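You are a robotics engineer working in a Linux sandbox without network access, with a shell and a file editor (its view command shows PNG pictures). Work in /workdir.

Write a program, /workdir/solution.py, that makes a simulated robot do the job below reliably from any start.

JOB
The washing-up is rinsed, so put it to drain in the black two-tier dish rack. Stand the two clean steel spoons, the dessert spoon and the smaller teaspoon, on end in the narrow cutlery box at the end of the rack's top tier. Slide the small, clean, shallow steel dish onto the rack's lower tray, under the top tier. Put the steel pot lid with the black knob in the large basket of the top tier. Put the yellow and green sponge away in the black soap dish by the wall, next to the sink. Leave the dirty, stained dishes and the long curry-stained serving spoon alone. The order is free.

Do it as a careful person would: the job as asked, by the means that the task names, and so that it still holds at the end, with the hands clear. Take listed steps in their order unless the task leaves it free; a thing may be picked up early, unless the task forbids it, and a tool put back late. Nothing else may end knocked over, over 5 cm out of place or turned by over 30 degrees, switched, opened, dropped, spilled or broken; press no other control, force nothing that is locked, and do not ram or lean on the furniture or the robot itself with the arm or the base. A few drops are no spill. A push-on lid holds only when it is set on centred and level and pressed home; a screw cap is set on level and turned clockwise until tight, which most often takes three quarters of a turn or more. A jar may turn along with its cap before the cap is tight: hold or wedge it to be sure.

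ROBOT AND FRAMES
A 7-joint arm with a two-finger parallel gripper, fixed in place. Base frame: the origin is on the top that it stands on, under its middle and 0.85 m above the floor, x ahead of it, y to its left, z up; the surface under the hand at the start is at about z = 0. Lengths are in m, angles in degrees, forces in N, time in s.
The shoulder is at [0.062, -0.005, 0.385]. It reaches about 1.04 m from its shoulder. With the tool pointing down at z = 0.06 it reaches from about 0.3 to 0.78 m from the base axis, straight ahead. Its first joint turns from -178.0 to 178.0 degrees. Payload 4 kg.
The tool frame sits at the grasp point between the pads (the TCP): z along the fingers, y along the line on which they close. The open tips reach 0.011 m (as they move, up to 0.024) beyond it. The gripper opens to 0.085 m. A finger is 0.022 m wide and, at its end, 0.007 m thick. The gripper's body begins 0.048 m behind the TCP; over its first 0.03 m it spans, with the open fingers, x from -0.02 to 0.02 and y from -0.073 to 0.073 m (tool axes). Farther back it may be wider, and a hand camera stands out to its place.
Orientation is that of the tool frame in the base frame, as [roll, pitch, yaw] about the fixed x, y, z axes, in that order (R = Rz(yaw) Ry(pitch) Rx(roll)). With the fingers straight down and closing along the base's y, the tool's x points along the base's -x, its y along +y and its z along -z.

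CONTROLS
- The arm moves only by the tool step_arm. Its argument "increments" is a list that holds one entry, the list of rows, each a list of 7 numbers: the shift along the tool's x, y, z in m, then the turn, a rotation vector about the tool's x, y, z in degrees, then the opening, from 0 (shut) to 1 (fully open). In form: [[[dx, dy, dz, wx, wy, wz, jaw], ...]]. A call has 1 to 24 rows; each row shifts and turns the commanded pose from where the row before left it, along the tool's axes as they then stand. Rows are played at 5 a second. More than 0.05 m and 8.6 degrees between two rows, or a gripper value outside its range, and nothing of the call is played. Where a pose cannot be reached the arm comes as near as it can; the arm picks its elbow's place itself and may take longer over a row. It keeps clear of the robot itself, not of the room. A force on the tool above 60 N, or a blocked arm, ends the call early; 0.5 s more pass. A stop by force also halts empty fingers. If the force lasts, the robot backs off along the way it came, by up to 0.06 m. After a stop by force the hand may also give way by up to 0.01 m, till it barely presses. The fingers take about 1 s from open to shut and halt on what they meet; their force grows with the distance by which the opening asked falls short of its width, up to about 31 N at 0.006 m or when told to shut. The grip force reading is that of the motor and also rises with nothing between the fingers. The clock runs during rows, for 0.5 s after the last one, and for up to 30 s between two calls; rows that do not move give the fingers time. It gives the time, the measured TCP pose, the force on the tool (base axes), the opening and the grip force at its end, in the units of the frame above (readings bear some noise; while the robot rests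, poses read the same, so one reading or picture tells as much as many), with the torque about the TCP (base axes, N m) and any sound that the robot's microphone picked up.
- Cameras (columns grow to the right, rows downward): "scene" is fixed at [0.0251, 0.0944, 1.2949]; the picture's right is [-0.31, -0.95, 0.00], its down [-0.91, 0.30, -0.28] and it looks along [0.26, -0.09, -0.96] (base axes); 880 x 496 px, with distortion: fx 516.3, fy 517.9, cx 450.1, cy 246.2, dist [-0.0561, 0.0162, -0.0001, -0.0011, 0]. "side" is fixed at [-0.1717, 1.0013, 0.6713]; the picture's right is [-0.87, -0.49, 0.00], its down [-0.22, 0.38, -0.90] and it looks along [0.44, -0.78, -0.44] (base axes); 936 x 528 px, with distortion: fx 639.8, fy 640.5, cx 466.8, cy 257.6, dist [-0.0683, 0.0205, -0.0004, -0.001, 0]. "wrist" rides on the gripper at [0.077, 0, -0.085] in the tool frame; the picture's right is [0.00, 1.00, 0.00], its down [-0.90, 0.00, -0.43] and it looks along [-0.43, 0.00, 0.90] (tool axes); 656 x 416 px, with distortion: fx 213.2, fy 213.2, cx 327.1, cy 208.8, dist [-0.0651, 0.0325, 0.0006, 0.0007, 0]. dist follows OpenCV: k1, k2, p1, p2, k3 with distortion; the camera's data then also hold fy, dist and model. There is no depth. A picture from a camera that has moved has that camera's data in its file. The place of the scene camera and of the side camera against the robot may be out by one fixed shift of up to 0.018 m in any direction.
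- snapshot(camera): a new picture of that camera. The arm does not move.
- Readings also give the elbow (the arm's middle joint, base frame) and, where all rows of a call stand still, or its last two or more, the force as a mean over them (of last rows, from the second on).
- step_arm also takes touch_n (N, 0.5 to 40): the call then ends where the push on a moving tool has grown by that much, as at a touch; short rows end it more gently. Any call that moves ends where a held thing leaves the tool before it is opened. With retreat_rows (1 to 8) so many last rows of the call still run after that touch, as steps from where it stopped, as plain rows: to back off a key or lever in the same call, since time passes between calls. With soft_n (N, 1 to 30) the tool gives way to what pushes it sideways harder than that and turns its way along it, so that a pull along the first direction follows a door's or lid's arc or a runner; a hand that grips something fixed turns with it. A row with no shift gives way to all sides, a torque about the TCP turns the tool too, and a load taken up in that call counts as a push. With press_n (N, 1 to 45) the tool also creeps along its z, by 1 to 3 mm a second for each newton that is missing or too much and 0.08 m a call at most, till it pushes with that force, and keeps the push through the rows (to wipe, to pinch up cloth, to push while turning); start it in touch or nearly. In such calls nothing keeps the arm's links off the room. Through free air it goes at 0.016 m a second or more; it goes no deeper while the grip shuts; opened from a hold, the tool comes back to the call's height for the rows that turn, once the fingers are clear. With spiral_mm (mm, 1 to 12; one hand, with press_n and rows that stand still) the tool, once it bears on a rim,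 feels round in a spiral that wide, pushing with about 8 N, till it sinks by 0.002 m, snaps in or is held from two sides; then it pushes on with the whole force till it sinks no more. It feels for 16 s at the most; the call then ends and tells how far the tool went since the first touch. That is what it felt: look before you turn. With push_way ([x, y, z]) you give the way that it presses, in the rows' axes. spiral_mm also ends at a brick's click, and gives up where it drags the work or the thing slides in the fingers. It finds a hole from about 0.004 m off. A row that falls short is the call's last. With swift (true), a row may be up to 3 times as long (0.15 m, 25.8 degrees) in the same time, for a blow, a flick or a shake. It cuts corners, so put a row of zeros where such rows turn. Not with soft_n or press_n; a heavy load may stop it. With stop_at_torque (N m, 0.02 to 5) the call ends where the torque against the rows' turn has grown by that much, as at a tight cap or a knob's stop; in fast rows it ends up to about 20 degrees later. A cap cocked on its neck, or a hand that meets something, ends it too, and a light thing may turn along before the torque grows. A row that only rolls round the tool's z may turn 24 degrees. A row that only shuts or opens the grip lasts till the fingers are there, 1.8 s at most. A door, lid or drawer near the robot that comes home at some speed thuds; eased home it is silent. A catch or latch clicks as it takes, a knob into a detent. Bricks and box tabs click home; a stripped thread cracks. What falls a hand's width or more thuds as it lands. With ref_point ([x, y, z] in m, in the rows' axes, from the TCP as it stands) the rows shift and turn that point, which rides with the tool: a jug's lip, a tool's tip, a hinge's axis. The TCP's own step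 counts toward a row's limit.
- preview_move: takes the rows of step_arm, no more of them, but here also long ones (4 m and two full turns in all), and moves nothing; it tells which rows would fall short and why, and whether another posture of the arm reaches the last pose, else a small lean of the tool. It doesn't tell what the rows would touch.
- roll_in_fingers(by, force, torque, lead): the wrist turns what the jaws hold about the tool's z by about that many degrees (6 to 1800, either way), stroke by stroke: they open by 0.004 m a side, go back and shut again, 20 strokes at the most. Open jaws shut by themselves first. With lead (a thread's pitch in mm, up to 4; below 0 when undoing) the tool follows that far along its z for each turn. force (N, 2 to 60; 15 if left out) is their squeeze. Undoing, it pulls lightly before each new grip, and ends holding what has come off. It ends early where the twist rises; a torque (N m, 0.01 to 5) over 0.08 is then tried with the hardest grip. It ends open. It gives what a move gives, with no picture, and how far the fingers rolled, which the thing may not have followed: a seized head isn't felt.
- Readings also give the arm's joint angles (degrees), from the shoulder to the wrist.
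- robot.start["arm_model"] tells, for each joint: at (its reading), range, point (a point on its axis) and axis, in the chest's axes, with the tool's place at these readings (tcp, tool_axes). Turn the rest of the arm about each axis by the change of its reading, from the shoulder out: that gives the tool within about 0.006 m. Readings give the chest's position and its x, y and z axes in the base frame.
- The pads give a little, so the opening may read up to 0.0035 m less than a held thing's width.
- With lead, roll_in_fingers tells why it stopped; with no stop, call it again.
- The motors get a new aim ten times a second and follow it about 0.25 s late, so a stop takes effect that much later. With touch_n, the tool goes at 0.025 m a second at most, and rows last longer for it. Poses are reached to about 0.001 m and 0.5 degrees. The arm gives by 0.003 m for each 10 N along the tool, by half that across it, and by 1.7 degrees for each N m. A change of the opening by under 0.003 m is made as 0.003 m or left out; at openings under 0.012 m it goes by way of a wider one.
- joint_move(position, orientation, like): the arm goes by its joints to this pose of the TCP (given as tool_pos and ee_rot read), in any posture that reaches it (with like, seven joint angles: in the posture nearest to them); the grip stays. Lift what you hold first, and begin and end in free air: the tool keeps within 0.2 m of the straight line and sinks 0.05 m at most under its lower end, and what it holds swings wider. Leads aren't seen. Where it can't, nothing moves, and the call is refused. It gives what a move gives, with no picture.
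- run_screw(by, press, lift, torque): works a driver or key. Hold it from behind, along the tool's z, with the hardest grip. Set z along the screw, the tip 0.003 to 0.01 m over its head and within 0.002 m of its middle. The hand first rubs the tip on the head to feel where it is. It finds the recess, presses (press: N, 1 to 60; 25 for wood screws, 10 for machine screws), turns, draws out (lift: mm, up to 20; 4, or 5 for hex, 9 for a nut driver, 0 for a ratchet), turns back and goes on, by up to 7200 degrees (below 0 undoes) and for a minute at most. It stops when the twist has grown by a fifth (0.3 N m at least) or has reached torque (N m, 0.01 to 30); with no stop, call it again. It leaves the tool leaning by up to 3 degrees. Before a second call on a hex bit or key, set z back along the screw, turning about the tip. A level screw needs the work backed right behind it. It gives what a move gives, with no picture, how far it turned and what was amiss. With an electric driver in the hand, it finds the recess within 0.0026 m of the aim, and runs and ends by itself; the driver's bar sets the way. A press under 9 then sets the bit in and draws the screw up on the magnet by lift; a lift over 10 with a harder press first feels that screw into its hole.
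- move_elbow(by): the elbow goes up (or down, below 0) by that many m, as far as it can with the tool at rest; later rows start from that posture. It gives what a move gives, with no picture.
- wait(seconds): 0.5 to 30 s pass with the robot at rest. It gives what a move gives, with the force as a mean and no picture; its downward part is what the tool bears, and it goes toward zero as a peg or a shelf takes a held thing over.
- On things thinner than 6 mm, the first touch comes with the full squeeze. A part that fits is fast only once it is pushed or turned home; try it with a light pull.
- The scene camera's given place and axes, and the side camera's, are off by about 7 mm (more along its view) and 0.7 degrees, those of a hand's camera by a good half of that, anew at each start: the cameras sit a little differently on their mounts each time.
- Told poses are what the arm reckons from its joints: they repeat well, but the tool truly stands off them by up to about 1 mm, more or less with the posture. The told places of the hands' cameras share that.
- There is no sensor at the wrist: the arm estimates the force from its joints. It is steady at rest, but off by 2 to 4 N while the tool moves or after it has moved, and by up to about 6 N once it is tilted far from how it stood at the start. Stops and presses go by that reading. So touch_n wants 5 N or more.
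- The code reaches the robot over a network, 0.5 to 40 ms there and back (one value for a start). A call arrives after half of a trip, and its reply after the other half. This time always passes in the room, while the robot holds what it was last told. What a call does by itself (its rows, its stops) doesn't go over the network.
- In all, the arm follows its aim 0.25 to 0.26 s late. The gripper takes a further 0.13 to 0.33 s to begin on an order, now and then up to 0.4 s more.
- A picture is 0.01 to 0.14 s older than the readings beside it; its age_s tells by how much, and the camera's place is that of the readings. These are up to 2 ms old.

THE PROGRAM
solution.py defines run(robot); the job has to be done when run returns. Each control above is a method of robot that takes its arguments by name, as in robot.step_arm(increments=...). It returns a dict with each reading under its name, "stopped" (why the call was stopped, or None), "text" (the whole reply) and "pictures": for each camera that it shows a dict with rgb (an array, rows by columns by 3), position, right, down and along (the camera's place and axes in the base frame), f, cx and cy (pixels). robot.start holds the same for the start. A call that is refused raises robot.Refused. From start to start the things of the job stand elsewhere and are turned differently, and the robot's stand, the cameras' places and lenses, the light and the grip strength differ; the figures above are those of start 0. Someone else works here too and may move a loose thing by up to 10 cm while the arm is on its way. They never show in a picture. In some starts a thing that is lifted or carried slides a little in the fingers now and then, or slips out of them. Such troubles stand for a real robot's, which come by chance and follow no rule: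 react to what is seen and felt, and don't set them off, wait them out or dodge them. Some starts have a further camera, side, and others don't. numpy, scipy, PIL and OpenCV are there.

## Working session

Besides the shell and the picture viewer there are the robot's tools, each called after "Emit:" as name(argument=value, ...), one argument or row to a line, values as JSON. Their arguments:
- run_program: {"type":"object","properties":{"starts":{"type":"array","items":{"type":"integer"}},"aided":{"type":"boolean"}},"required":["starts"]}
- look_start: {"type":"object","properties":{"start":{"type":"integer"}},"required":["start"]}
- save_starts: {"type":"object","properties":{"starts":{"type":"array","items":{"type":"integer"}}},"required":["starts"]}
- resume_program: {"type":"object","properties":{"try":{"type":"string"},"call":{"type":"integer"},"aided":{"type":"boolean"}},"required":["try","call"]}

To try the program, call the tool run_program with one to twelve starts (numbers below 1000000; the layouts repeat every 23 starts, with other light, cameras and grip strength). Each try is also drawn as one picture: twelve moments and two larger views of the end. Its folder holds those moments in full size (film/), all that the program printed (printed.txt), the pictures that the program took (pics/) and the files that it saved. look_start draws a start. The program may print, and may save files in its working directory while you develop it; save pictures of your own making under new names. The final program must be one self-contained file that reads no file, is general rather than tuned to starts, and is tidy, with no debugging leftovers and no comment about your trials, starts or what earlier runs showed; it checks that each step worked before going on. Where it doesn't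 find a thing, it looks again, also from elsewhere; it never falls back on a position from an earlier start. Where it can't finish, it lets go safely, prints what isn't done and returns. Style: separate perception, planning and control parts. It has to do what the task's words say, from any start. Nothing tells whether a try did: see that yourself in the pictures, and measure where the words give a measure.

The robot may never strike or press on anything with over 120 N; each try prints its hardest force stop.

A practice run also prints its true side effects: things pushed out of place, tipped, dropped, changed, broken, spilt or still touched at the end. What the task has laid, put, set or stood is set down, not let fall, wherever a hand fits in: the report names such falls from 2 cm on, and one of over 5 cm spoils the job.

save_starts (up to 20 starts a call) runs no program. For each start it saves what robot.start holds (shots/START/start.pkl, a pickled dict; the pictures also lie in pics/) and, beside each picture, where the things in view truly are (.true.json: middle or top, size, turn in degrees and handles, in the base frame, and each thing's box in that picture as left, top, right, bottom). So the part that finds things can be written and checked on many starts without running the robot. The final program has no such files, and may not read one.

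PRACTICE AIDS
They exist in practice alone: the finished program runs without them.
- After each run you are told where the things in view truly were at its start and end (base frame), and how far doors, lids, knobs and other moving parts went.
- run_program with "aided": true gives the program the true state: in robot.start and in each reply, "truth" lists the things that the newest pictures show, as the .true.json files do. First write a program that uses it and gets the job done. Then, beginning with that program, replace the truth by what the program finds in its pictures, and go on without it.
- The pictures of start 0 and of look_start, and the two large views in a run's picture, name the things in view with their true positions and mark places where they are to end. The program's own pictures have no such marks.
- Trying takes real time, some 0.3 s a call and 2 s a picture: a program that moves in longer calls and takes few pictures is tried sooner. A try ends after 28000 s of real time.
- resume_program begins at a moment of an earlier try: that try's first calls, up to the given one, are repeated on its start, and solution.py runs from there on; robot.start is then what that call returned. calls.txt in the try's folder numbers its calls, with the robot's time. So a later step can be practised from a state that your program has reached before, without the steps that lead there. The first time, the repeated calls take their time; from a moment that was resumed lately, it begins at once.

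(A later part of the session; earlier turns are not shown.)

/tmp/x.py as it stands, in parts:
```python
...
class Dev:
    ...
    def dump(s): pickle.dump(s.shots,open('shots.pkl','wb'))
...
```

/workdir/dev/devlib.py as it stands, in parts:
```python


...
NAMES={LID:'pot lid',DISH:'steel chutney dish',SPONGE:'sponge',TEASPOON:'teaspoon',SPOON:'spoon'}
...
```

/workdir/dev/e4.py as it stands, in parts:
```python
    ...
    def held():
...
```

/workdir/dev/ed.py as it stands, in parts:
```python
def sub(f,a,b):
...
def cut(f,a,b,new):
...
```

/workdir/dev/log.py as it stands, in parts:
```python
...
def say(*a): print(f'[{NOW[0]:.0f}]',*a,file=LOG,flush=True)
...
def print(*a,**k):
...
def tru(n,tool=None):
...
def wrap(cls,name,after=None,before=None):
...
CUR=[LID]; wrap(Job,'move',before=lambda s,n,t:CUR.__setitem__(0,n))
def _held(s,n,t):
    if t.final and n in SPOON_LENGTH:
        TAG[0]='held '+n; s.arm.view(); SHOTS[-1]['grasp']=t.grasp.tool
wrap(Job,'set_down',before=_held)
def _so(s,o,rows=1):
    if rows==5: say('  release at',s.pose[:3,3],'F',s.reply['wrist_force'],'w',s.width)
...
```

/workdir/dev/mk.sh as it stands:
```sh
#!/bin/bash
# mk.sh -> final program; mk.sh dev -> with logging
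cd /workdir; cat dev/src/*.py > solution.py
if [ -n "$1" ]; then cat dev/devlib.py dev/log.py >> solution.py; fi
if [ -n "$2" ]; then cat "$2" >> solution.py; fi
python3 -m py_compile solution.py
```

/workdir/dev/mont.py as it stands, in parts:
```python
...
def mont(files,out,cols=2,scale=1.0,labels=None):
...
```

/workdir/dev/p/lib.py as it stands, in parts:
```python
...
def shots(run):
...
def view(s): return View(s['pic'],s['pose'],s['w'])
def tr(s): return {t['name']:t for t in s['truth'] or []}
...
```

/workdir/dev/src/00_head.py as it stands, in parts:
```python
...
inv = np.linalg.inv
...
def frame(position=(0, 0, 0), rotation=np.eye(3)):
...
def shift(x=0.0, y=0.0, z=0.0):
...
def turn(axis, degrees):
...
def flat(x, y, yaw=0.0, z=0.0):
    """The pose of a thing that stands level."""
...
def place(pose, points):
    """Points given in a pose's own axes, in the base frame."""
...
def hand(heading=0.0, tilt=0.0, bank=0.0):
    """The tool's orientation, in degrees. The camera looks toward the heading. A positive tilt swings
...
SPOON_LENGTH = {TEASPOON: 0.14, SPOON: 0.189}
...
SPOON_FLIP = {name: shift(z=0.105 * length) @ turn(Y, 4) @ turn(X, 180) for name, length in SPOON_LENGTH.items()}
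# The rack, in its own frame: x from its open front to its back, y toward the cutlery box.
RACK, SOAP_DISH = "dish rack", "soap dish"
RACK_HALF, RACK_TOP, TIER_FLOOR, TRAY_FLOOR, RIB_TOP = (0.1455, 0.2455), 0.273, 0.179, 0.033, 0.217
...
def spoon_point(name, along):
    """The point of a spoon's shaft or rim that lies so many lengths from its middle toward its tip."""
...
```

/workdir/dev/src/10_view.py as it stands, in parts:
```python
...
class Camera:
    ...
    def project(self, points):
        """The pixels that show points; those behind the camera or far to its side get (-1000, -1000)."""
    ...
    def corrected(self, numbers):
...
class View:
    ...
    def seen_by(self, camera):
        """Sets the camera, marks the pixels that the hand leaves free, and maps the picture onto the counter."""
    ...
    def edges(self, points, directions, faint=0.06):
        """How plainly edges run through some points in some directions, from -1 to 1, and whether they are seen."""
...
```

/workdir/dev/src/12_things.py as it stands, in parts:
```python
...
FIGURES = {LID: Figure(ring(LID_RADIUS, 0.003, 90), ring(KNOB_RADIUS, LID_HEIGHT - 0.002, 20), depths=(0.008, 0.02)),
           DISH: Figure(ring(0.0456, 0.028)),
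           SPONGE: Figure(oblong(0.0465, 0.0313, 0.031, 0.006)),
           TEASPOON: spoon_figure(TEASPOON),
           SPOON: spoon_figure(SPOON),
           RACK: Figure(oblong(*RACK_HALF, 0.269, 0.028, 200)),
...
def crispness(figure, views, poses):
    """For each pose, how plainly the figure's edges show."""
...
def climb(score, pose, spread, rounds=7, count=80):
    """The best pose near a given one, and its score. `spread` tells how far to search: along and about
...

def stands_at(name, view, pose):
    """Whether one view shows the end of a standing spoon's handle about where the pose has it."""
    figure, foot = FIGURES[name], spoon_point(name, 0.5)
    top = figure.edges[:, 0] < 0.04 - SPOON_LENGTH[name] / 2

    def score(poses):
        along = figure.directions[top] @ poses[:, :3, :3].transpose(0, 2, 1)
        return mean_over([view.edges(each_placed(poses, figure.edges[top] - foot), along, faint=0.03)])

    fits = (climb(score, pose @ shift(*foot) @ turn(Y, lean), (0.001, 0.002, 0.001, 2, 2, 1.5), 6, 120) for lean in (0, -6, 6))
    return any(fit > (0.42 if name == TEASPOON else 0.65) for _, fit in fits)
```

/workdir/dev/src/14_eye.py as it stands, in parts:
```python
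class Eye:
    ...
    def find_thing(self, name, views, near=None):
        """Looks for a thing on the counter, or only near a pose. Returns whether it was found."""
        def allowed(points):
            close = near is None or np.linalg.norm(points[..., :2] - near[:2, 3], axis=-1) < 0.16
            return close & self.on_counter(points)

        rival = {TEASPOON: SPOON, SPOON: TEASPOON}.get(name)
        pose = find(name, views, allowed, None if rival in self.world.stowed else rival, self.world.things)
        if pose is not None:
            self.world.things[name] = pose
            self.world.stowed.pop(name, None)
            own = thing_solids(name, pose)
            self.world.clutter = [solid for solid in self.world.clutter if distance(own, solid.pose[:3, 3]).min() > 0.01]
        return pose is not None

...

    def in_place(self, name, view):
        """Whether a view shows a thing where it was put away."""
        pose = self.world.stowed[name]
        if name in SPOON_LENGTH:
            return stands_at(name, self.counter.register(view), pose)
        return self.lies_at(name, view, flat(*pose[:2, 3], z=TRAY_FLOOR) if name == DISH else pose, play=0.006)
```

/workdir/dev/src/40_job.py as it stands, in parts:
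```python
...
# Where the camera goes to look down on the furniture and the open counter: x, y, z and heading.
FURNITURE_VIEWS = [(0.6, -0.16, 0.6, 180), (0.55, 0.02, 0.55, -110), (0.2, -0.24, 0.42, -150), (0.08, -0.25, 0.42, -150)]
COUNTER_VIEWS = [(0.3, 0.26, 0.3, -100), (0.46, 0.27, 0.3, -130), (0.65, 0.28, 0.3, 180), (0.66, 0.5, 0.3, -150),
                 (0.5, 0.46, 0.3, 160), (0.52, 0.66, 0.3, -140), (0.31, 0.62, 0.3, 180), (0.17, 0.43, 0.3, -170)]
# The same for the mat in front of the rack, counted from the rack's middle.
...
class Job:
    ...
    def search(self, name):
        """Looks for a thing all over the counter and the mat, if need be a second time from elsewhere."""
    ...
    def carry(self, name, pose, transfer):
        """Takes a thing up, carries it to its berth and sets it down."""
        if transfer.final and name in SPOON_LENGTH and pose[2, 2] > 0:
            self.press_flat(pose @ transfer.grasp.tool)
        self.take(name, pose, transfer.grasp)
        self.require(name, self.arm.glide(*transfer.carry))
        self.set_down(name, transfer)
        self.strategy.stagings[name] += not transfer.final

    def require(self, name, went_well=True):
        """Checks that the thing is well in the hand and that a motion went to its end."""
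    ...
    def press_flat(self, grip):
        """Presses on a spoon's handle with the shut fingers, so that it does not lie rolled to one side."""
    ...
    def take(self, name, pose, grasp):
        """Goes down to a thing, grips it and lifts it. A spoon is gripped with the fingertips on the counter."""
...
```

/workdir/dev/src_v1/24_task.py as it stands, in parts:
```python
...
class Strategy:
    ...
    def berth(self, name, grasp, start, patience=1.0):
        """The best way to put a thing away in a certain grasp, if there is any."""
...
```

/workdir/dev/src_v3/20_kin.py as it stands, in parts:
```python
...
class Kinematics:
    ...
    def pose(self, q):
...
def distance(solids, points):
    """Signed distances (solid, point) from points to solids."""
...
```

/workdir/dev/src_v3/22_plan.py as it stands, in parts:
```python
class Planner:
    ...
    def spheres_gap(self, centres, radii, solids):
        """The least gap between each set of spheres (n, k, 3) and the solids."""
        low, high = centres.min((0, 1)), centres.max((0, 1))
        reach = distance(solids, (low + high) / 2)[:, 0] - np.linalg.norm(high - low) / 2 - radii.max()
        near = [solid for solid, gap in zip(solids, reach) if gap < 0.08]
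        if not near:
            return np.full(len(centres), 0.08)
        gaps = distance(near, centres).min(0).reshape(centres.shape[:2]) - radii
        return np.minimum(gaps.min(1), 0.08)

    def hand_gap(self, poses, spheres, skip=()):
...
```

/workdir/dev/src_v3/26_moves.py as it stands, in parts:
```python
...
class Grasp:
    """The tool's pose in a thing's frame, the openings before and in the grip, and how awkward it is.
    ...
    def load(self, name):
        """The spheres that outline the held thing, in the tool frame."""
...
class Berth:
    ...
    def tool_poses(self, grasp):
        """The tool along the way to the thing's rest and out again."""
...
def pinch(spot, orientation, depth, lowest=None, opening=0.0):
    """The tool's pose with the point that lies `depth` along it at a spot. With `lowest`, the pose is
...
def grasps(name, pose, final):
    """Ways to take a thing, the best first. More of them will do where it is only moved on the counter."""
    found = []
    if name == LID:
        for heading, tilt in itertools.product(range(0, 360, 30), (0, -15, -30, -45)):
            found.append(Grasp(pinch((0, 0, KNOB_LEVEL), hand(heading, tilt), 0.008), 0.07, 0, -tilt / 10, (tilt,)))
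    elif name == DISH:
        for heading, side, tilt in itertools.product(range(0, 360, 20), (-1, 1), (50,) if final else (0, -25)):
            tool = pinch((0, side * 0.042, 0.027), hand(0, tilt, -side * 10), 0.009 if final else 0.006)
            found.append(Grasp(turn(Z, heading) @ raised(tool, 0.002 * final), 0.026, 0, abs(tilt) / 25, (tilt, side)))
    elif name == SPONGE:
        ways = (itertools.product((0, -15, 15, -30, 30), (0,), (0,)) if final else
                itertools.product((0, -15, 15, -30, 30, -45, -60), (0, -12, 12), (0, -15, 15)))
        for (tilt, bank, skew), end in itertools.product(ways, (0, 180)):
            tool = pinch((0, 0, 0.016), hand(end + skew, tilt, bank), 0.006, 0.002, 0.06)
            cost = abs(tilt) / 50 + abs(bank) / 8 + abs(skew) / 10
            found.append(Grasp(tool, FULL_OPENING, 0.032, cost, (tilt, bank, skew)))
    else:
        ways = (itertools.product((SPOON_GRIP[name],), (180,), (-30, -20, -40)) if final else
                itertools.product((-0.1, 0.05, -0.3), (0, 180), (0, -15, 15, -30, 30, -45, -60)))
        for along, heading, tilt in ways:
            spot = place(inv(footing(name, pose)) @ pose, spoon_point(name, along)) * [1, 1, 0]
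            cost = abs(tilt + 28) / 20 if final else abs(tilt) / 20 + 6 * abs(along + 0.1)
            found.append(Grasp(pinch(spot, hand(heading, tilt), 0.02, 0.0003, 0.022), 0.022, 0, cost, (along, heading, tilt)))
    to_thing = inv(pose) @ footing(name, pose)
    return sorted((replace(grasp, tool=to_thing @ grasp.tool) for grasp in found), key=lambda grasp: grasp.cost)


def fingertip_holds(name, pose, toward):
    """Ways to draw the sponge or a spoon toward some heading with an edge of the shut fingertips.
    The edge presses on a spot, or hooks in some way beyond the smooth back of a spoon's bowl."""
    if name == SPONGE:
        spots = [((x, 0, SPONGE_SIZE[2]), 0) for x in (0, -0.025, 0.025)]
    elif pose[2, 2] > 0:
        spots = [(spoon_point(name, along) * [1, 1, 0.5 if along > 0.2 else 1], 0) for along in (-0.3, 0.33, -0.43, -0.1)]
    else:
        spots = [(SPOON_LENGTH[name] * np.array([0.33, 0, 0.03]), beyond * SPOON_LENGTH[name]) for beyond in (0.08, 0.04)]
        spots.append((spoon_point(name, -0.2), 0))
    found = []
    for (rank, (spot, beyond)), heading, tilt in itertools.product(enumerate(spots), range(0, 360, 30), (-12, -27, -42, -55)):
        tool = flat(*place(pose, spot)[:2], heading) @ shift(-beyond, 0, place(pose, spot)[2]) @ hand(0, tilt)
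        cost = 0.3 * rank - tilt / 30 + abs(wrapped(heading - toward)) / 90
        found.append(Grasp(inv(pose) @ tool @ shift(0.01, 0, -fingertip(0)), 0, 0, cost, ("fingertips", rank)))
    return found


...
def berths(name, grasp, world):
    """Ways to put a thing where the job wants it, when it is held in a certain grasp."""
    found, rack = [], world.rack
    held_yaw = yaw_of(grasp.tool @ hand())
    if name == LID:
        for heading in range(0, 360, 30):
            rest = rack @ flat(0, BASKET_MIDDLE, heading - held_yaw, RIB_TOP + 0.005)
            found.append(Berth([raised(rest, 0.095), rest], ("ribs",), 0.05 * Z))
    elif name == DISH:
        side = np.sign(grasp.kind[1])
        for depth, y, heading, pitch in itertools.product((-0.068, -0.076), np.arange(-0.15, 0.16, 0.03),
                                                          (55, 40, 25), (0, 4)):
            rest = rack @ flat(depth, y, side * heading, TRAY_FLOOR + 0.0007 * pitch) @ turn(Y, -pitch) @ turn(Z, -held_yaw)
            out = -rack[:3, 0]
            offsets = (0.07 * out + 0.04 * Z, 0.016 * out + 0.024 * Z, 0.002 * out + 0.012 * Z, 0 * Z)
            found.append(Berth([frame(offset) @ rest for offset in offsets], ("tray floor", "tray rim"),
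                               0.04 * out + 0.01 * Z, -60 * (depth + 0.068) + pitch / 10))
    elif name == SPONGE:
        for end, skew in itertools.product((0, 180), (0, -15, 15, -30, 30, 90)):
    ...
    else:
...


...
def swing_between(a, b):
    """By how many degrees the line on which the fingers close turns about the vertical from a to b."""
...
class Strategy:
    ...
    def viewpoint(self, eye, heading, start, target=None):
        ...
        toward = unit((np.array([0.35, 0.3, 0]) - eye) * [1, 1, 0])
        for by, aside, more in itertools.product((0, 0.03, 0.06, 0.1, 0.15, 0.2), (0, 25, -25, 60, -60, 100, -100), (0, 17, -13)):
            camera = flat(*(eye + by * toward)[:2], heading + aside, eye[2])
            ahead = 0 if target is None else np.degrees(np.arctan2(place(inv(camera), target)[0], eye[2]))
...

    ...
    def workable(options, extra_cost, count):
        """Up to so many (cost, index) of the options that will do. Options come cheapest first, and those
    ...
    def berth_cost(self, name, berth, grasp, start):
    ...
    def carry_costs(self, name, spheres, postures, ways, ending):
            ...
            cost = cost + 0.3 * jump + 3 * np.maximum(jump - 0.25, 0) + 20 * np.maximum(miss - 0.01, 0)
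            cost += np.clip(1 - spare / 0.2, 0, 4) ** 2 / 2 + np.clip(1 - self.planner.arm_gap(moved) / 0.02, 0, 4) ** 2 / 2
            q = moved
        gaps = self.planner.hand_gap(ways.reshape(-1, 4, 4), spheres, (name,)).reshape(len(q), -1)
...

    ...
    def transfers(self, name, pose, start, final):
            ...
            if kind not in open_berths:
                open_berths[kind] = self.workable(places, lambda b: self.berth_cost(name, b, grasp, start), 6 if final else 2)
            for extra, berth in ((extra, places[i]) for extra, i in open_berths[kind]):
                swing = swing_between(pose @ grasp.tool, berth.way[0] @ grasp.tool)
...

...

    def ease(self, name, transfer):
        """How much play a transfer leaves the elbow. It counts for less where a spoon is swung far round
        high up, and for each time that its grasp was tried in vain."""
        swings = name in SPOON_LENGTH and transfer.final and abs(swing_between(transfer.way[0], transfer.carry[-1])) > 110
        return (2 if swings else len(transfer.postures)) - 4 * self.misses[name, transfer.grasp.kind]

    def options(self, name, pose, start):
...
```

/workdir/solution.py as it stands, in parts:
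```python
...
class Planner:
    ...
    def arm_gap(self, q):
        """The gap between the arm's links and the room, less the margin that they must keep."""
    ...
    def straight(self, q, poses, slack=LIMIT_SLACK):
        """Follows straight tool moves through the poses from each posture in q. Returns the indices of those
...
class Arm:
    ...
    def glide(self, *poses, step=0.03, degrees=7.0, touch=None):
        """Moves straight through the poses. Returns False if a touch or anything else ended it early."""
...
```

```bash
cd /workdir; pkill -f "sleep 3" ; for p in $(pgrep -f "mem.log"); do kill $p 2>/dev/null; done; sort -k2 -n -r /tmp/mem.log | head -2; tail -qn1 runs/041*/log.txt | tr '\n' ' '; python3 dev/p/slide.py 41; export OMP_NUM_THREADS=1 OPENBLAS_NUM_THREADS=1; cat > dev/p/held.py <<'E'
exec(open('/workdir/dev/p/lib.py').read())
H=[]
for d in sorted(glob.glob('/workdir/runs/04[1-9]*')):
    try: SS=shots(d.split('/')[-1])
    except Exception: continue
    hs=[s for s in SS if s['tag'].startswith('held') and 'grasp' in s]
    if not hs: continue
    import re
    m=re.search(r'furniture.*\[([^\[\]]*)\]\s*$',[l for l in open(d+'/log.txt') if 'furniture' in l][-1]); cor=np.array(m[1].split(),float)
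    for s in hs: H.append(dict(s,cor=cor,run=d.split('/')[-1]))
pickle.dump(H,open('/workdir/dev/held.pkl','wb')); print(len(H))
ims=[];lab=[]
for s in H:
    n=s['tag'][5:]; v=view(s); cam=v.told.corrected(s['cor']); im=cv2.resize((255*(s['pic']['rgb'][...,::-1]/255.)**0.75).astype(np.uint8),None,fx=2,fy=2)
    for u in cam.project(place(s['pose']@inv(s['grasp']),FIGURES[n].edges[::3])): cv2.circle(im,tuple(np.round(2*u+.5).astype(int)),1,(0,0,255),-1)
    t=tr(s).get(NAMES[n]); ims.append(im[0:480,530:790]); lab.append(f"{s['run'][9:]} {n[:3]} {t and t['tilt']}")
o=np.argsort([l.split()[1] for l in lab],kind='stable')[:24]
mont([ims[i] for i in o],'/workdir/dev/m1.png',8,.8,[lab[i] for i in o])
E
python3 dev/p/held.py
```

```text
12:38:13 3558 425
12:38:04 3438 546
[400] ['368120'] [518] ['353484'] [656] ['378096'] [537] ['389528'] [574] ['366364'] [528] ['375632'] [690] ['375284'] [1225] ['390484'] [678] ['389140'] [538] ['380112'] [600] ['384260'] [445] ['375004'] dessert spoon 12 above->down 14>16 14>17 14>17 14>17 14>17 14>18 14>18 14>18 14>18 14>18 15>18 17>20
teaspoon 12 above->down 13>16f 16>17 16>18 16>20 16>21 17>17 17>18 17>18 17>18 17>19 17>19 17>21
25
```

View /workdir/dev/m1.png

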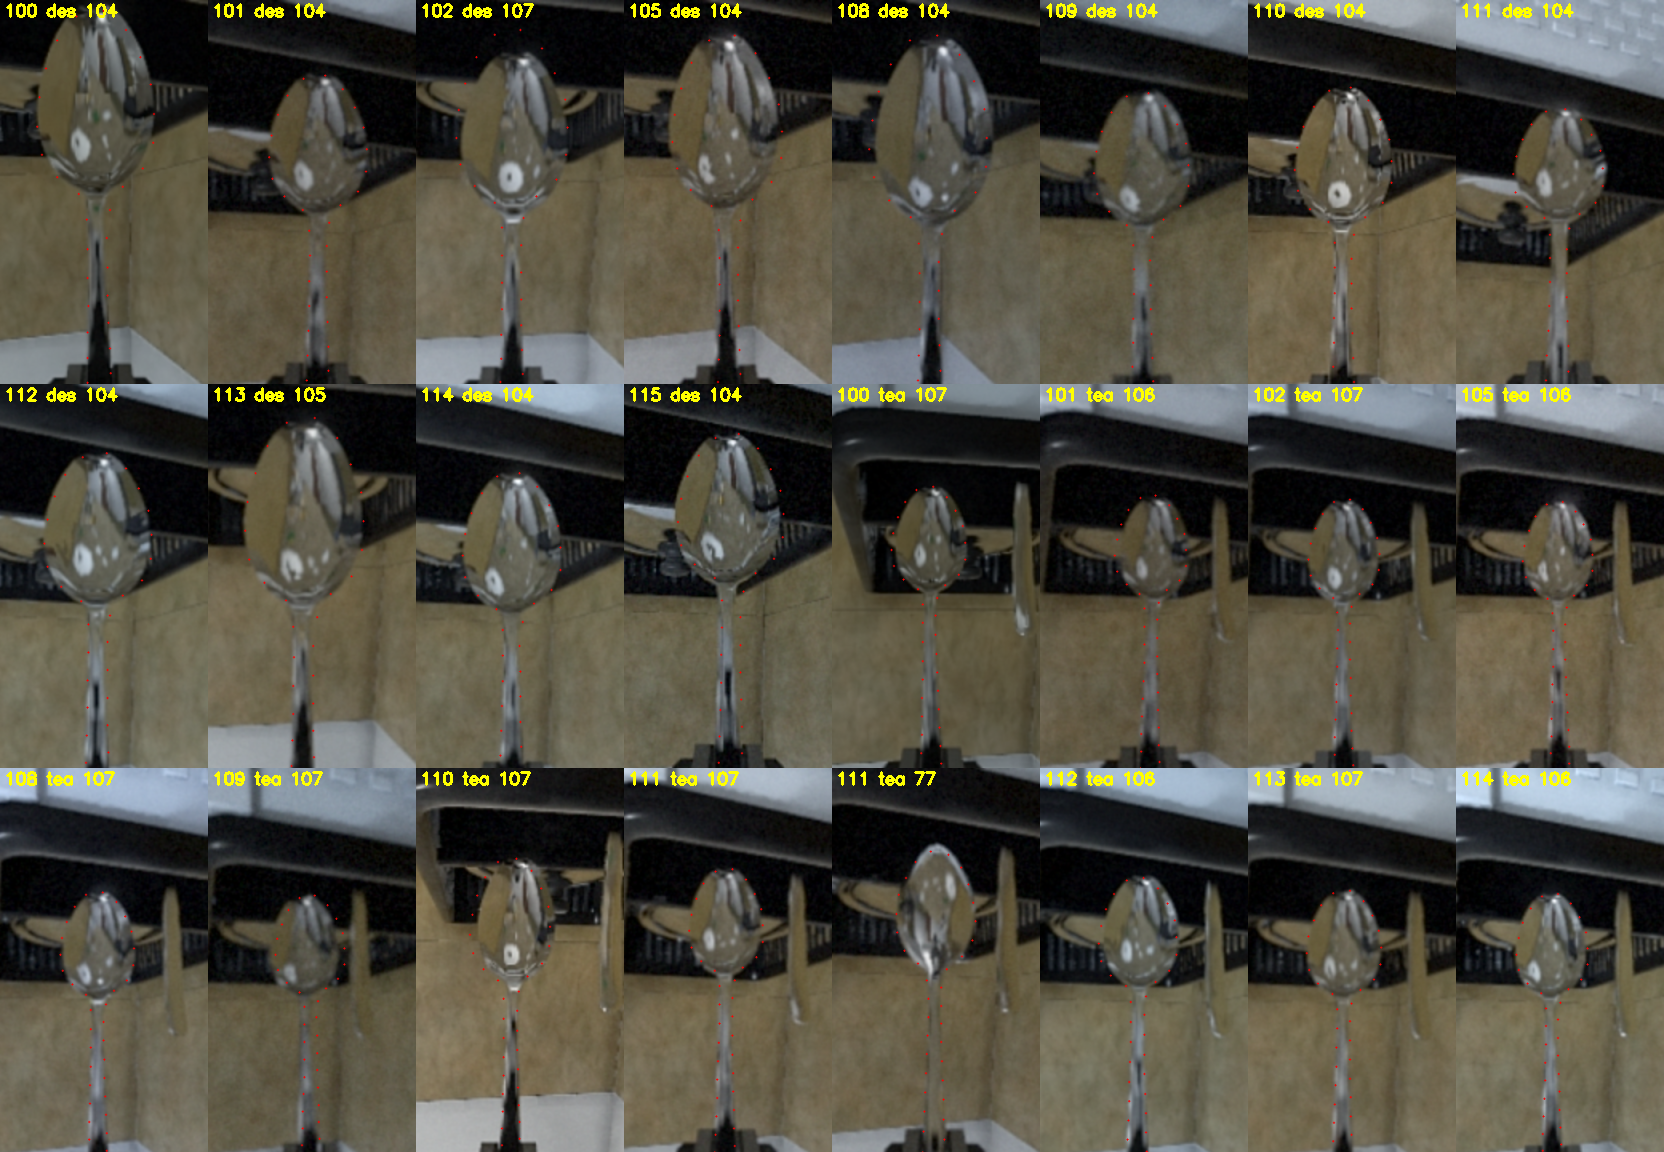

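```bash
cd /workdir/dev; export OMP_NUM_THREADS=1 OPENBLAS_NUM_THREADS=1; python3 - <<'E'
from ed import *
sub('22_plan.py','''        gaps = distance(near, centres).min(0).reshape(centres.shape[:2]) - radii
        return np.minimum(gaps.min(1), 0.08)
''','''        parts = np.array_split(centres, centres.size // 12000 + 1)
        gaps = np.concatenate([distance(near, part).min(0) for part in parts]).reshape(centres.shape[:2]) - radii
        return np.minimum(gaps.min(1), 0.08)
''')
sub('12_things.py','''def stands_at(''','''def sagged(name, view, pose):
    """Where one view shows a held spoon, which may have slid along itself and turned in the fingers.
    In doubt, it is at the pose at which it was gripped."""
    spot = shift(*spoon_point(name, (inv(pose) @ view.tool @ shift(z=0.02))[0, 3] / SPOON_LENGTH[name]))
    sign = np.sign(pose[:3, 1] @ view.tool[:3, 1])

    def fit(poses):
        return crispness(FIGURES[name], [view], poses @ inv(spot))

    best, score = max((climb(fit, pose @ spot @ turn(Y, -sign * sag), (0.003, 0.001, 0.0003, 1, 2.5, 0.5), 7, 120)
                       for sag in (0, 5, 10, 15)), key=lambda found: found[1])
    change = inv(pose @ spot) @ best
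    pitch = np.degrees(np.arcsin(-change[2, 0]))
    return (pose @ spot @ shift(change[0, 3]) @ turn(Y, pitch) @ inv(spot), score)


def stands_at(''')
E
cat > p/held2.py <<'E'
exec(open('/workdir/dev/p/lib.py').read())
H=pickle.load(open('/workdir/dev/held.pkl','rb'))
for s in sorted(H,key=lambda s:s['tag']):
    n=s['tag'][5:]; v=view(s); v.seen_by(v.told.corrected(s['cor'])); nom=s['pose']@inv(s['grasp']); t=tr(s).get(NAMES[n]); o=[]
    piv=s['pose']@shift(z=.02)
    for fake,al in ((0,0),(8,0),(12,.004),(5,-.005)):
        p0=piv@turn(Y,fake)@inv(piv)@nom@shift(al)
        p,sc=sagged(n,v,p0); d=inv(nom)@p; sg=np.sign(nom[:3,1]@s['pose'][:3,1])
        o.append('%5.1f %4.1f (%.2f)'%(-sg*np.degrees(np.arcsin(-d[2,0])),d[0,3]*1000,sc))
    print(s['run'][9:],n[:3],t['tilt'],'nom %.1f'%np.degrees(np.arccos(nom[2,2])),*o,sep=' | ')
E
python3 p/held2.py
```

```text
100 | des | 104 | nom 104.0 |   0.8  3.9 (0.71) |   0.9  4.0 (0.71) |   1.2  4.3 (0.72) |   1.0  4.0 (0.70)
101 | des | 104 | nom 104.2 |  -0.0  0.2 (0.66) |  -0.2  0.2 (0.66) |  -0.1  0.5 (0.65) |  -0.5  0.1 (0.65)
102 | des | 107 | nom 103.9 |   4.6  0.4 (0.67) |   4.5  0.2 (0.67) |   4.7  0.5 (0.66) |   4.3  0.2 (0.66)
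105 | des | 104 | nom 104.1 |  -0.1  0.9 (0.59) |  -0.3  0.6 (0.59) |  -0.5  0.7 (0.58) |  -0.5  0.1 (0.59)
108 | des | 104 | nom 103.9 |  -0.3 -0.9 (0.69) |  -0.4 -0.9 (0.69) |  -0.4 -0.7 (0.69) |  -0.5 -1.1 (0.69)
109 | des | 104 | nom 104.2 |  -0.4  0.9 (0.68) |  -0.4  1.0 (0.68) |  -0.3  1.2 (0.68) |  -0.5  1.0 (0.67)
110 | des | 104 | nom 104.2 |   0.3  0.7 (0.64) |   0.0  0.2 (0.68) |   1.5  3.0 (0.70) |  -0.1 -0.0 (0.70)
111 | des | 104 | nom 104.2 |   0.2  2.9 (0.76) |   0.2  2.8 (0.76) |   0.2  2.9 (0.76) |   0.5  2.9 (0.75)
112 | des | 104 | nom 104.1 |  -0.4  0.3 (0.68) |  -0.2  0.1 (0.69) |  -0.5  0.5 (0.67) |  -0.4  0.4 (0.68)
113 | des | 105 | nom 104.2 |  -0.4 -0.9 (0.68) |  -0.4 -0.9 (0.67) |   1.5  1.7 (0.68) |  -0.4 -1.0 (0.68)
114 | des | 104 | nom 103.8 |   0.6  2.2 (0.69) |   0.6  2.1 (0.70) |   0.7  2.3 (0.69) |   0.4  2.0 (0.69)
115 | des | 104 | nom 104.0 |  -1.0 -1.1 (0.65) |   0.4  2.1 (0.63) |   0.6  2.2 (0.64) |  -0.6 -0.3 (0.61)
100 | tea | 107 | nom 106.6 |   0.8  0.9 (0.68) |   1.0  1.0 (0.68) |   1.1  1.3 (0.68) |   0.8  0.8 (0.68)
101 | tea | 106 | nom 106.4 |  -0.4 -1.2 (0.61) |  -0.3 -1.2 (0.61) |  -0.6 -1.1 (0.61) |  -0.5 -1.3 (0.61)
102 | tea | 107 | nom 106.4 |  -1.0 -1.4 (0.62) |  -1.6 -1.7 (0.63) |  -1.4 -1.3 (0.63) |  -1.5 -1.8 (0.62)
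105 | tea | 106 | nom 106.3 |  -0.2  0.5 (0.63) |  -0.1  0.5 (0.63) |   0.3  0.8 (0.63) |   0.1  0.3 (0.63)
108 | tea | 107 | nom 106.7 |  -0.3 -0.1 (0.60) |  -0.3 -0.1 (0.61) |   0.5  0.5 (0.61) |  -1.8 -1.8 (0.60)
109 | tea | 107 | nom 106.5 |  -0.2 -0.8 (0.60) |  -0.9 -0.8 (0.61) |  -1.1 -0.6 (0.61) |  -0.8 -1.0 (0.61)
110 | tea | 107 | nom 106.6 |   1.8 -0.0 (0.59) |   2.9  0.1 (0.60) |   1.4  0.3 (0.60) |   2.1  0.1 (0.57)
111 | tea | 107 | nom 106.5 |   1.0  2.4 (0.62) |  -1.0 -0.4 (0.63) |   1.7  3.5 (0.63) |  -1.0 -0.6 (0.63)
111 | tea | 77 | nom 76.2 |   2.0  3.2 (0.58) |  -0.5  0.6 (0.59) |   2.0  3.1 (0.58) |   0.0  0.9 (0.57)
112 | tea | 106 | nom 106.1 |  -0.2  1.1 (0.66) |   0.3  1.3 (0.67) |   1.1  2.2 (0.68) |   0.1  1.6 (0.66)
113 | tea | 107 | nom 106.5 |  -0.1 -0.2 (0.67) |   0.1 -0.1 (0.67) |   0.2  0.2 (0.66) |   0.1 -0.2 (0.66)
114 | tea | 106 | nom 106.2 |  -0.2 -0.4 (0.65) |  -0.6 -0.6 (0.65) |  -0.3 -0.3 (0.66) |  -0.3 -0.5 (0.66)
115 | tea | 107 | nom 106.6 |   0.0 -0.5 (0.66) |   0.0 -0.4 (0.65) |  -0.1 -0.1 (0.64) |  -0.3 -0.5 (0.64)
```

```bash
cd /workdir/dev; export OMP_NUM_THREADS=1 OPENBLAS_NUM_THREADS=1; python3 - <<'E'
from ed import *
cut('12_things.py','def sagged(','def stands_at(','''def sag_of(name, view, pose):
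    """By how many degrees a view shows that a spoon, held at a pose, has sagged in the fingers. 0 if in doubt."""
    pivot = frame(place(view.tool, SPOON_PINCH), pose[:3, :3])

    def fit(pivots):
        return crispness(FIGURES[name], [view], pivots @ inv(pivot) @ pose)

    best, score = max((climb(fit, pivot @ turn(Y, pitch), (0.003, 0.001, 0.0003, 1, 2.5, 0.5), 7, 120)
                       for pitch in range(-15, 16, 5)), key=lambda found: found[1])
    sag = Rot.from_matrix((pivot @ inv(best))[:3, :3]).as_rotvec(degrees=True) @ view.tool[:3, 1]
    return sag if score > 0.5 and abs(sag) > 3 else 0


''')
sub('00_head.py','''# The rack, in its own frame''','''# Where the fingers hold a spoon, in the tool frame.
SPOON_PINCH = np.array([0, 0, 0.02])
# The rack, in its own frame''')
sub('14_eye.py','''    def in_place(self''','''    def sag_of(self, name, view, grasp):
        view.seen_by(view.told.corrected(self.counter.correction))
        return sag_of(name, view, view.tool @ inv(grasp.tool))

    def in_place(self''')
sub('26_moves.py','''            found.append(Grasp(pinch(spot, hand(heading, tilt), 0.02, 0.0003, 0.022), 0.022, 0, cost, (along, heading, tilt)))
''','''            tool = pinch(spot, hand(heading, tilt), SPOON_PINCH[2], 0.0003, 0.022)
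            found.append(Grasp(tool, 0.022, 0, cost, (along, heading, tilt)))
''')
sub('26_moves.py','''    def ease(self''','''    def righted(self, transfer, sag, start):
        """The transfer of a spoon that has sagged in the fingers, with as much of that made up for as the arm can."""
        for part in (1, 0.5):
            tool = transfer.grasp.tool @ frame(SPOON_PINCH) @ turn(Y, part * sag) @ frame(-SPOON_PINCH)
            grasp = replace(transfer.grasp, tool=tool)
            if len(self.planner.straight(start, transfer.berth.tool_poses(grasp), slack=0.01)[0]):
                return replace(transfer, grasp=grasp)
        return transfer

    def ease(self''')
sub('40_job.py','''        if transfer.final and name in SPOON_LENGTH and pose[2, 2] > 0:
            self.press_flat(pose @ transfer.grasp.tool)
        self.take(name, pose, transfer.grasp)
        self.require(name, self.arm.glide(*transfer.carry))
''','''        to_stand = transfer.final and name in SPOON_LENGTH
        if to_stand and pose[2, 2] > 0:
            self.press_flat(pose @ transfer.grasp.tool)
        self.take(name, pose, transfer.grasp)
        self.require(name, self.arm.glide(*transfer.carry))
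        if to_stand:
            sag = self.eye.sag_of(name, self.arm.view(), transfer.grasp)
            transfer = self.strategy.righted(transfer, sag, self.arm.joints)
''')
cut('log.py','def _held(','def _so(s','''def _held(s,r,n,v,g):
    SHOTS[-1].update(tag='held '+n,grasp=g.tool); say('  sag',n,round(float(r),1),tru(n))
wrap(Eye,'sag_of',_held)
wrap(Strategy,'righted',lambda s,r,t,sag,q:sag and say('  righted by',np.degrees(Rot.from_matrix((inv(t.grasp.tool)@r.grasp.tool)[:3,:3]).magnitude()).round(1)))
''')
# long lines
sub('12_things.py','''    fits = (climb(score, pose @ shift(*foot) @ turn(Y, lean), (0.001, 0.002, 0.001, 2, 2, 1.5), 6, 120) for lean in (0, -6, 6))
''','''    fits = (climb(score, pose @ shift(*foot) @ turn(Y, lean), (0.001, 0.002, 0.001, 2, 2, 1.5), 6, 120)
            for lean in (0, -6, 6))
''')
sub('14_eye.py','''            self.world.clutter = [solid for solid in self.world.clutter if distance(own, solid.pose[:3, 3]).min() > 0.01]
''','''            self.world.clutter = [lump for lump in self.world.clutter if distance(own, lump.pose[:3, 3]).min() > 0.01]
''')
cut('26_moves.py','''    elif pose[2, 2] > 0:
        spots''','''        tool = flat(*place(pose, spot)''','''    elif pose[2, 2] > 0:
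        spots = [(spoon_point(name, along) * [1, 1, depth], 0)
                 for along, depth in ((-0.3, 1), (0.33, 0.5), (-0.43, 1), (-0.1, 1))]
    else:
        length = SPOON_LENGTH[name]
        spots = [(length * np.array([0.33, 0, 0.03]), beyond * length) for beyond in (0.08, 0.04)]
        spots.append((spoon_point(name, -0.2), 0))
    found, ways = [], itertools.product(enumerate(spots), range(0, 360, 30), (-12, -27, -42, -55))
    for (rank, (spot, beyond)), heading, tilt in ways:
''')
sub('26_moves.py','''            rest = rack @ flat(depth, y, side * heading, TRAY_FLOOR + 0.0007 * pitch) @ turn(Y, -pitch) @ turn(Z, -held_yaw)
''','''            level = rack @ flat(depth, y, side * heading, TRAY_FLOOR + 0.0007 * pitch)
            rest = level @ turn(Y, -pitch) @ turn(Z, -held_yaw)
''')
sub('26_moves.py','''        for by, aside, more in itertools.product((0, 0.03, 0.06, 0.1, 0.15, 0.2), (0, 25, -25, 60, -60, 100, -100), (0, 17, -13)):
''','''        ways = itertools.product((0, 0.03, 0.06, 0.1, 0.15, 0.2), (0, 25, -25, 60, -60, 100, -100), (0, 17, -13))
        for by, aside, more in ways:
''')
sub('26_moves.py','''            cost += np.clip(1 - spare / 0.2, 0, 4) ** 2 / 2 + np.clip(1 - self.planner.arm_gap(moved) / 0.02, 0, 4) ** 2 / 2
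''','''            for play in (spare / 0.2, self.planner.arm_gap(moved) / 0.02):
                cost += np.clip(1 - play, 0, 4) ** 2 / 2
''')
sub('26_moves.py','''                open_berths[kind] = self.workable(places, lambda b: self.berth_cost(name, b, grasp, start), 6 if final else 2)
''','''                open_berths[kind] = self.workable(places, lambda berth: self.berth_cost(name, berth, grasp, start),
                                                  6 if final else 2)
''')
sub('26_moves.py','''        swings = name in SPOON_LENGTH and transfer.final and abs(swing_between(transfer.way[0], transfer.carry[-1])) > 110
        return (2 if swings else len(transfer.postures)) - 4 * self.misses[name, transfer.grasp.kind]
''','''        swing = abs(swing_between(transfer.way[0], transfer.carry[-1]))
        play = 2 if name in SPOON_LENGTH and transfer.final and swing > 110 else len(transfer.postures)
        return play - 4 * self.misses[name, transfer.grasp.kind]
''')
sub('40_job.py','''FURNITURE_VIEWS = [(0.6, -0.16, 0.6, 180), (0.55, 0.02, 0.55, -110), (0.2, -0.24, 0.42, -150), (0.08, -0.25, 0.42, -150)]
''','''FURNITURE_VIEWS = [(0.6, -0.16, 0.6, 180), (0.55, 0.02, 0.55, -110),
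                   (0.2, -0.24, 0.42, -150), (0.08, -0.25, 0.42, -150)]
''')
E
cat > p/held2.py <<'E'
exec(open('/workdir/dev/p/lib.py').read())
H=pickle.load(open('/workdir/dev/held.pkl','rb'))
for s in sorted(H,key=lambda s:s['tag']):
    n=s['tag'][5:]; v=view(s); v.seen_by(v.told.corrected(s['cor'])); nom=s['pose']@inv(s['grasp']); t=tr(s).get(NAMES[n]); o=[]
    piv=s['pose']@shift(z=.02)
    for fake,al in ((0,0),(8,0),(12,.004)):
        g=inv(piv@turn(Y,fake)@inv(piv)@nom@shift(al))@s['pose']; sag=sag_of(n,v,s['pose']@inv(g))
        g2=g@frame(SPOON_PINCH)@turn(Y,sag)@frame(-SPOON_PINCH)
        o.append('%4.1f>%.1f'%(sag,np.degrees(np.arccos((s['pose']@inv(g2))[2,2]))))
    print(s['run'][9:],n[:3],t['tilt'],*o,end=' | ')
E
python3 p/held2.py; echo; ./mk.sh; awk 'length>120' ../solution.py; cat p/plan.py | head -30
```

```text
100 des 104  0.0>104.0  9.0>105.0 13.1>105.1 | 101 des 104  0.0>104.2  7.9>104.1 11.3>103.5 | 102 des 107  4.7>108.6 12.6>108.5 16.6>108.5 | 105 des 104  0.0>104.1  7.6>103.7 11.8>103.9 | 108 des 104  0.0>103.9  7.6>103.5 11.8>103.7 | 109 des 104  0.0>104.2  7.6>103.8 11.8>104.0 | 110 des 104  0.0>104.2  8.0>104.2 13.5>105.7 | 111 des 104  0.0>104.2  8.2>104.4 12.2>104.4 | 112 des 104  0.0>104.1  8.3>104.4 11.7>103.8 | 113 des 105  0.0>104.2  7.7>103.9 13.5>105.7 | 114 des 104  0.0>103.8  8.6>104.4 12.5>104.3 | 115 des 104  0.0>104.0  7.3>103.3 12.6>104.6 | 100 tea 107  0.0>106.6  8.7>107.3 12.9>107.5 | 101 tea 106  0.0>106.4  7.7>106.1 11.8>106.2 | 102 tea 107  0.0>106.4  6.5>104.9 10.3>104.7 | 105 tea 106  0.0>106.3  7.9>106.2 12.0>106.3 | 108 tea 107  0.0>106.7  8.2>106.9 12.3>107.0 | 109 tea 107  0.0>106.5  7.4>105.9 12.3>106.8 | 110 tea 107  0.0>106.6  9.4>108.0 14.7>109.3 | 111 tea 107  0.0>106.5  6.9>105.4 10.9>105.4 | 111 tea 77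  0.0>76.2  7.6>76.6 14.2>74.0 | 112 tea 106  0.0>106.1  7.8>105.9 12.2>106.3 | 113 tea 107  0.0>106.5  8.1>106.6 12.2>106.7 | 114 tea 106  0.0>106.2  7.8>106.0 10.8>105.0 | 115 tea 107  0.0>106.6  8.0>106.6 11.9>106.5 | 
exec(open('/workdir/dev/p/lib.py').read())
import json
def load(i):
    st=pickle.load(open(f'/workdir/shots/{i}/start.pkl','rb')); T={}
    for c in st['pictures']:
        for t in json.load(open(f'/workdir/shots/{i}/pics/000_{c}.true.json'))['things']: T[t['name']]=t
    return Kinematics(st),truth_world(T)
q=np.radians([40,40,0,80,0,60,0])
def desc(n,W,t):
    c=np.array(t.carry); r=inv(W.rack)@t.berth.way[-1]
    return f"z{c[0,2,3]*100:.0f},{c[1,2,3]*100:.0f}:{len(t.postures)}p"+('' if t.final else 'STAGE')+(f"@{r[0,3]:.3f}" if n in SPOON_LENGTH and t.final else f"@{r[0,3]:.3f},{r[1,3]:.2f},{yaw_of(t.berth.way[-1]@t.grasp.tool@hand()):.0f}" if n==DISH and t.final else '')
if __name__=='__main__':
  for i in map(int,sys.argv[1:]):
    K,W=load(i); P=Planner(K,W); S=Strategy(P,W); o=[]
    for n in (LID,DISH,SPONGE,SPOON,TEASPOON):
        t0=time.time(); t=S.plan(n,q)
        if t is None: o.append(f'NONE({time.time()-t0:.0f}s)'); del W.things[n]; continue
        x=desc(n,W,t)
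        if not t.final: W.things[n]=t.berth.way[-1]; t=S.plan(n,q); x+='>'+desc(n,W,t)
        o.append(x+f'({time.time()-t0:.0f}s)')
        del W.things[n]; W.stowed[n]=t.berth.way[-1]
    print(i,*o,flush=True)
```

```bash
cd /workdir; dev/mk.sh dev; rm -rf dev/src_v4; cp -r dev/src dev/src_v4; rm -rf runs/04[01]*/pics; (while true; do echo $(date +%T) $(free -m | awk '/Mem/{print $3,$7}'); sleep 4; done > /tmp/mem.log 2>&1 & echo $! > /tmp/memlog.pid)
```

```text
(no output)
```

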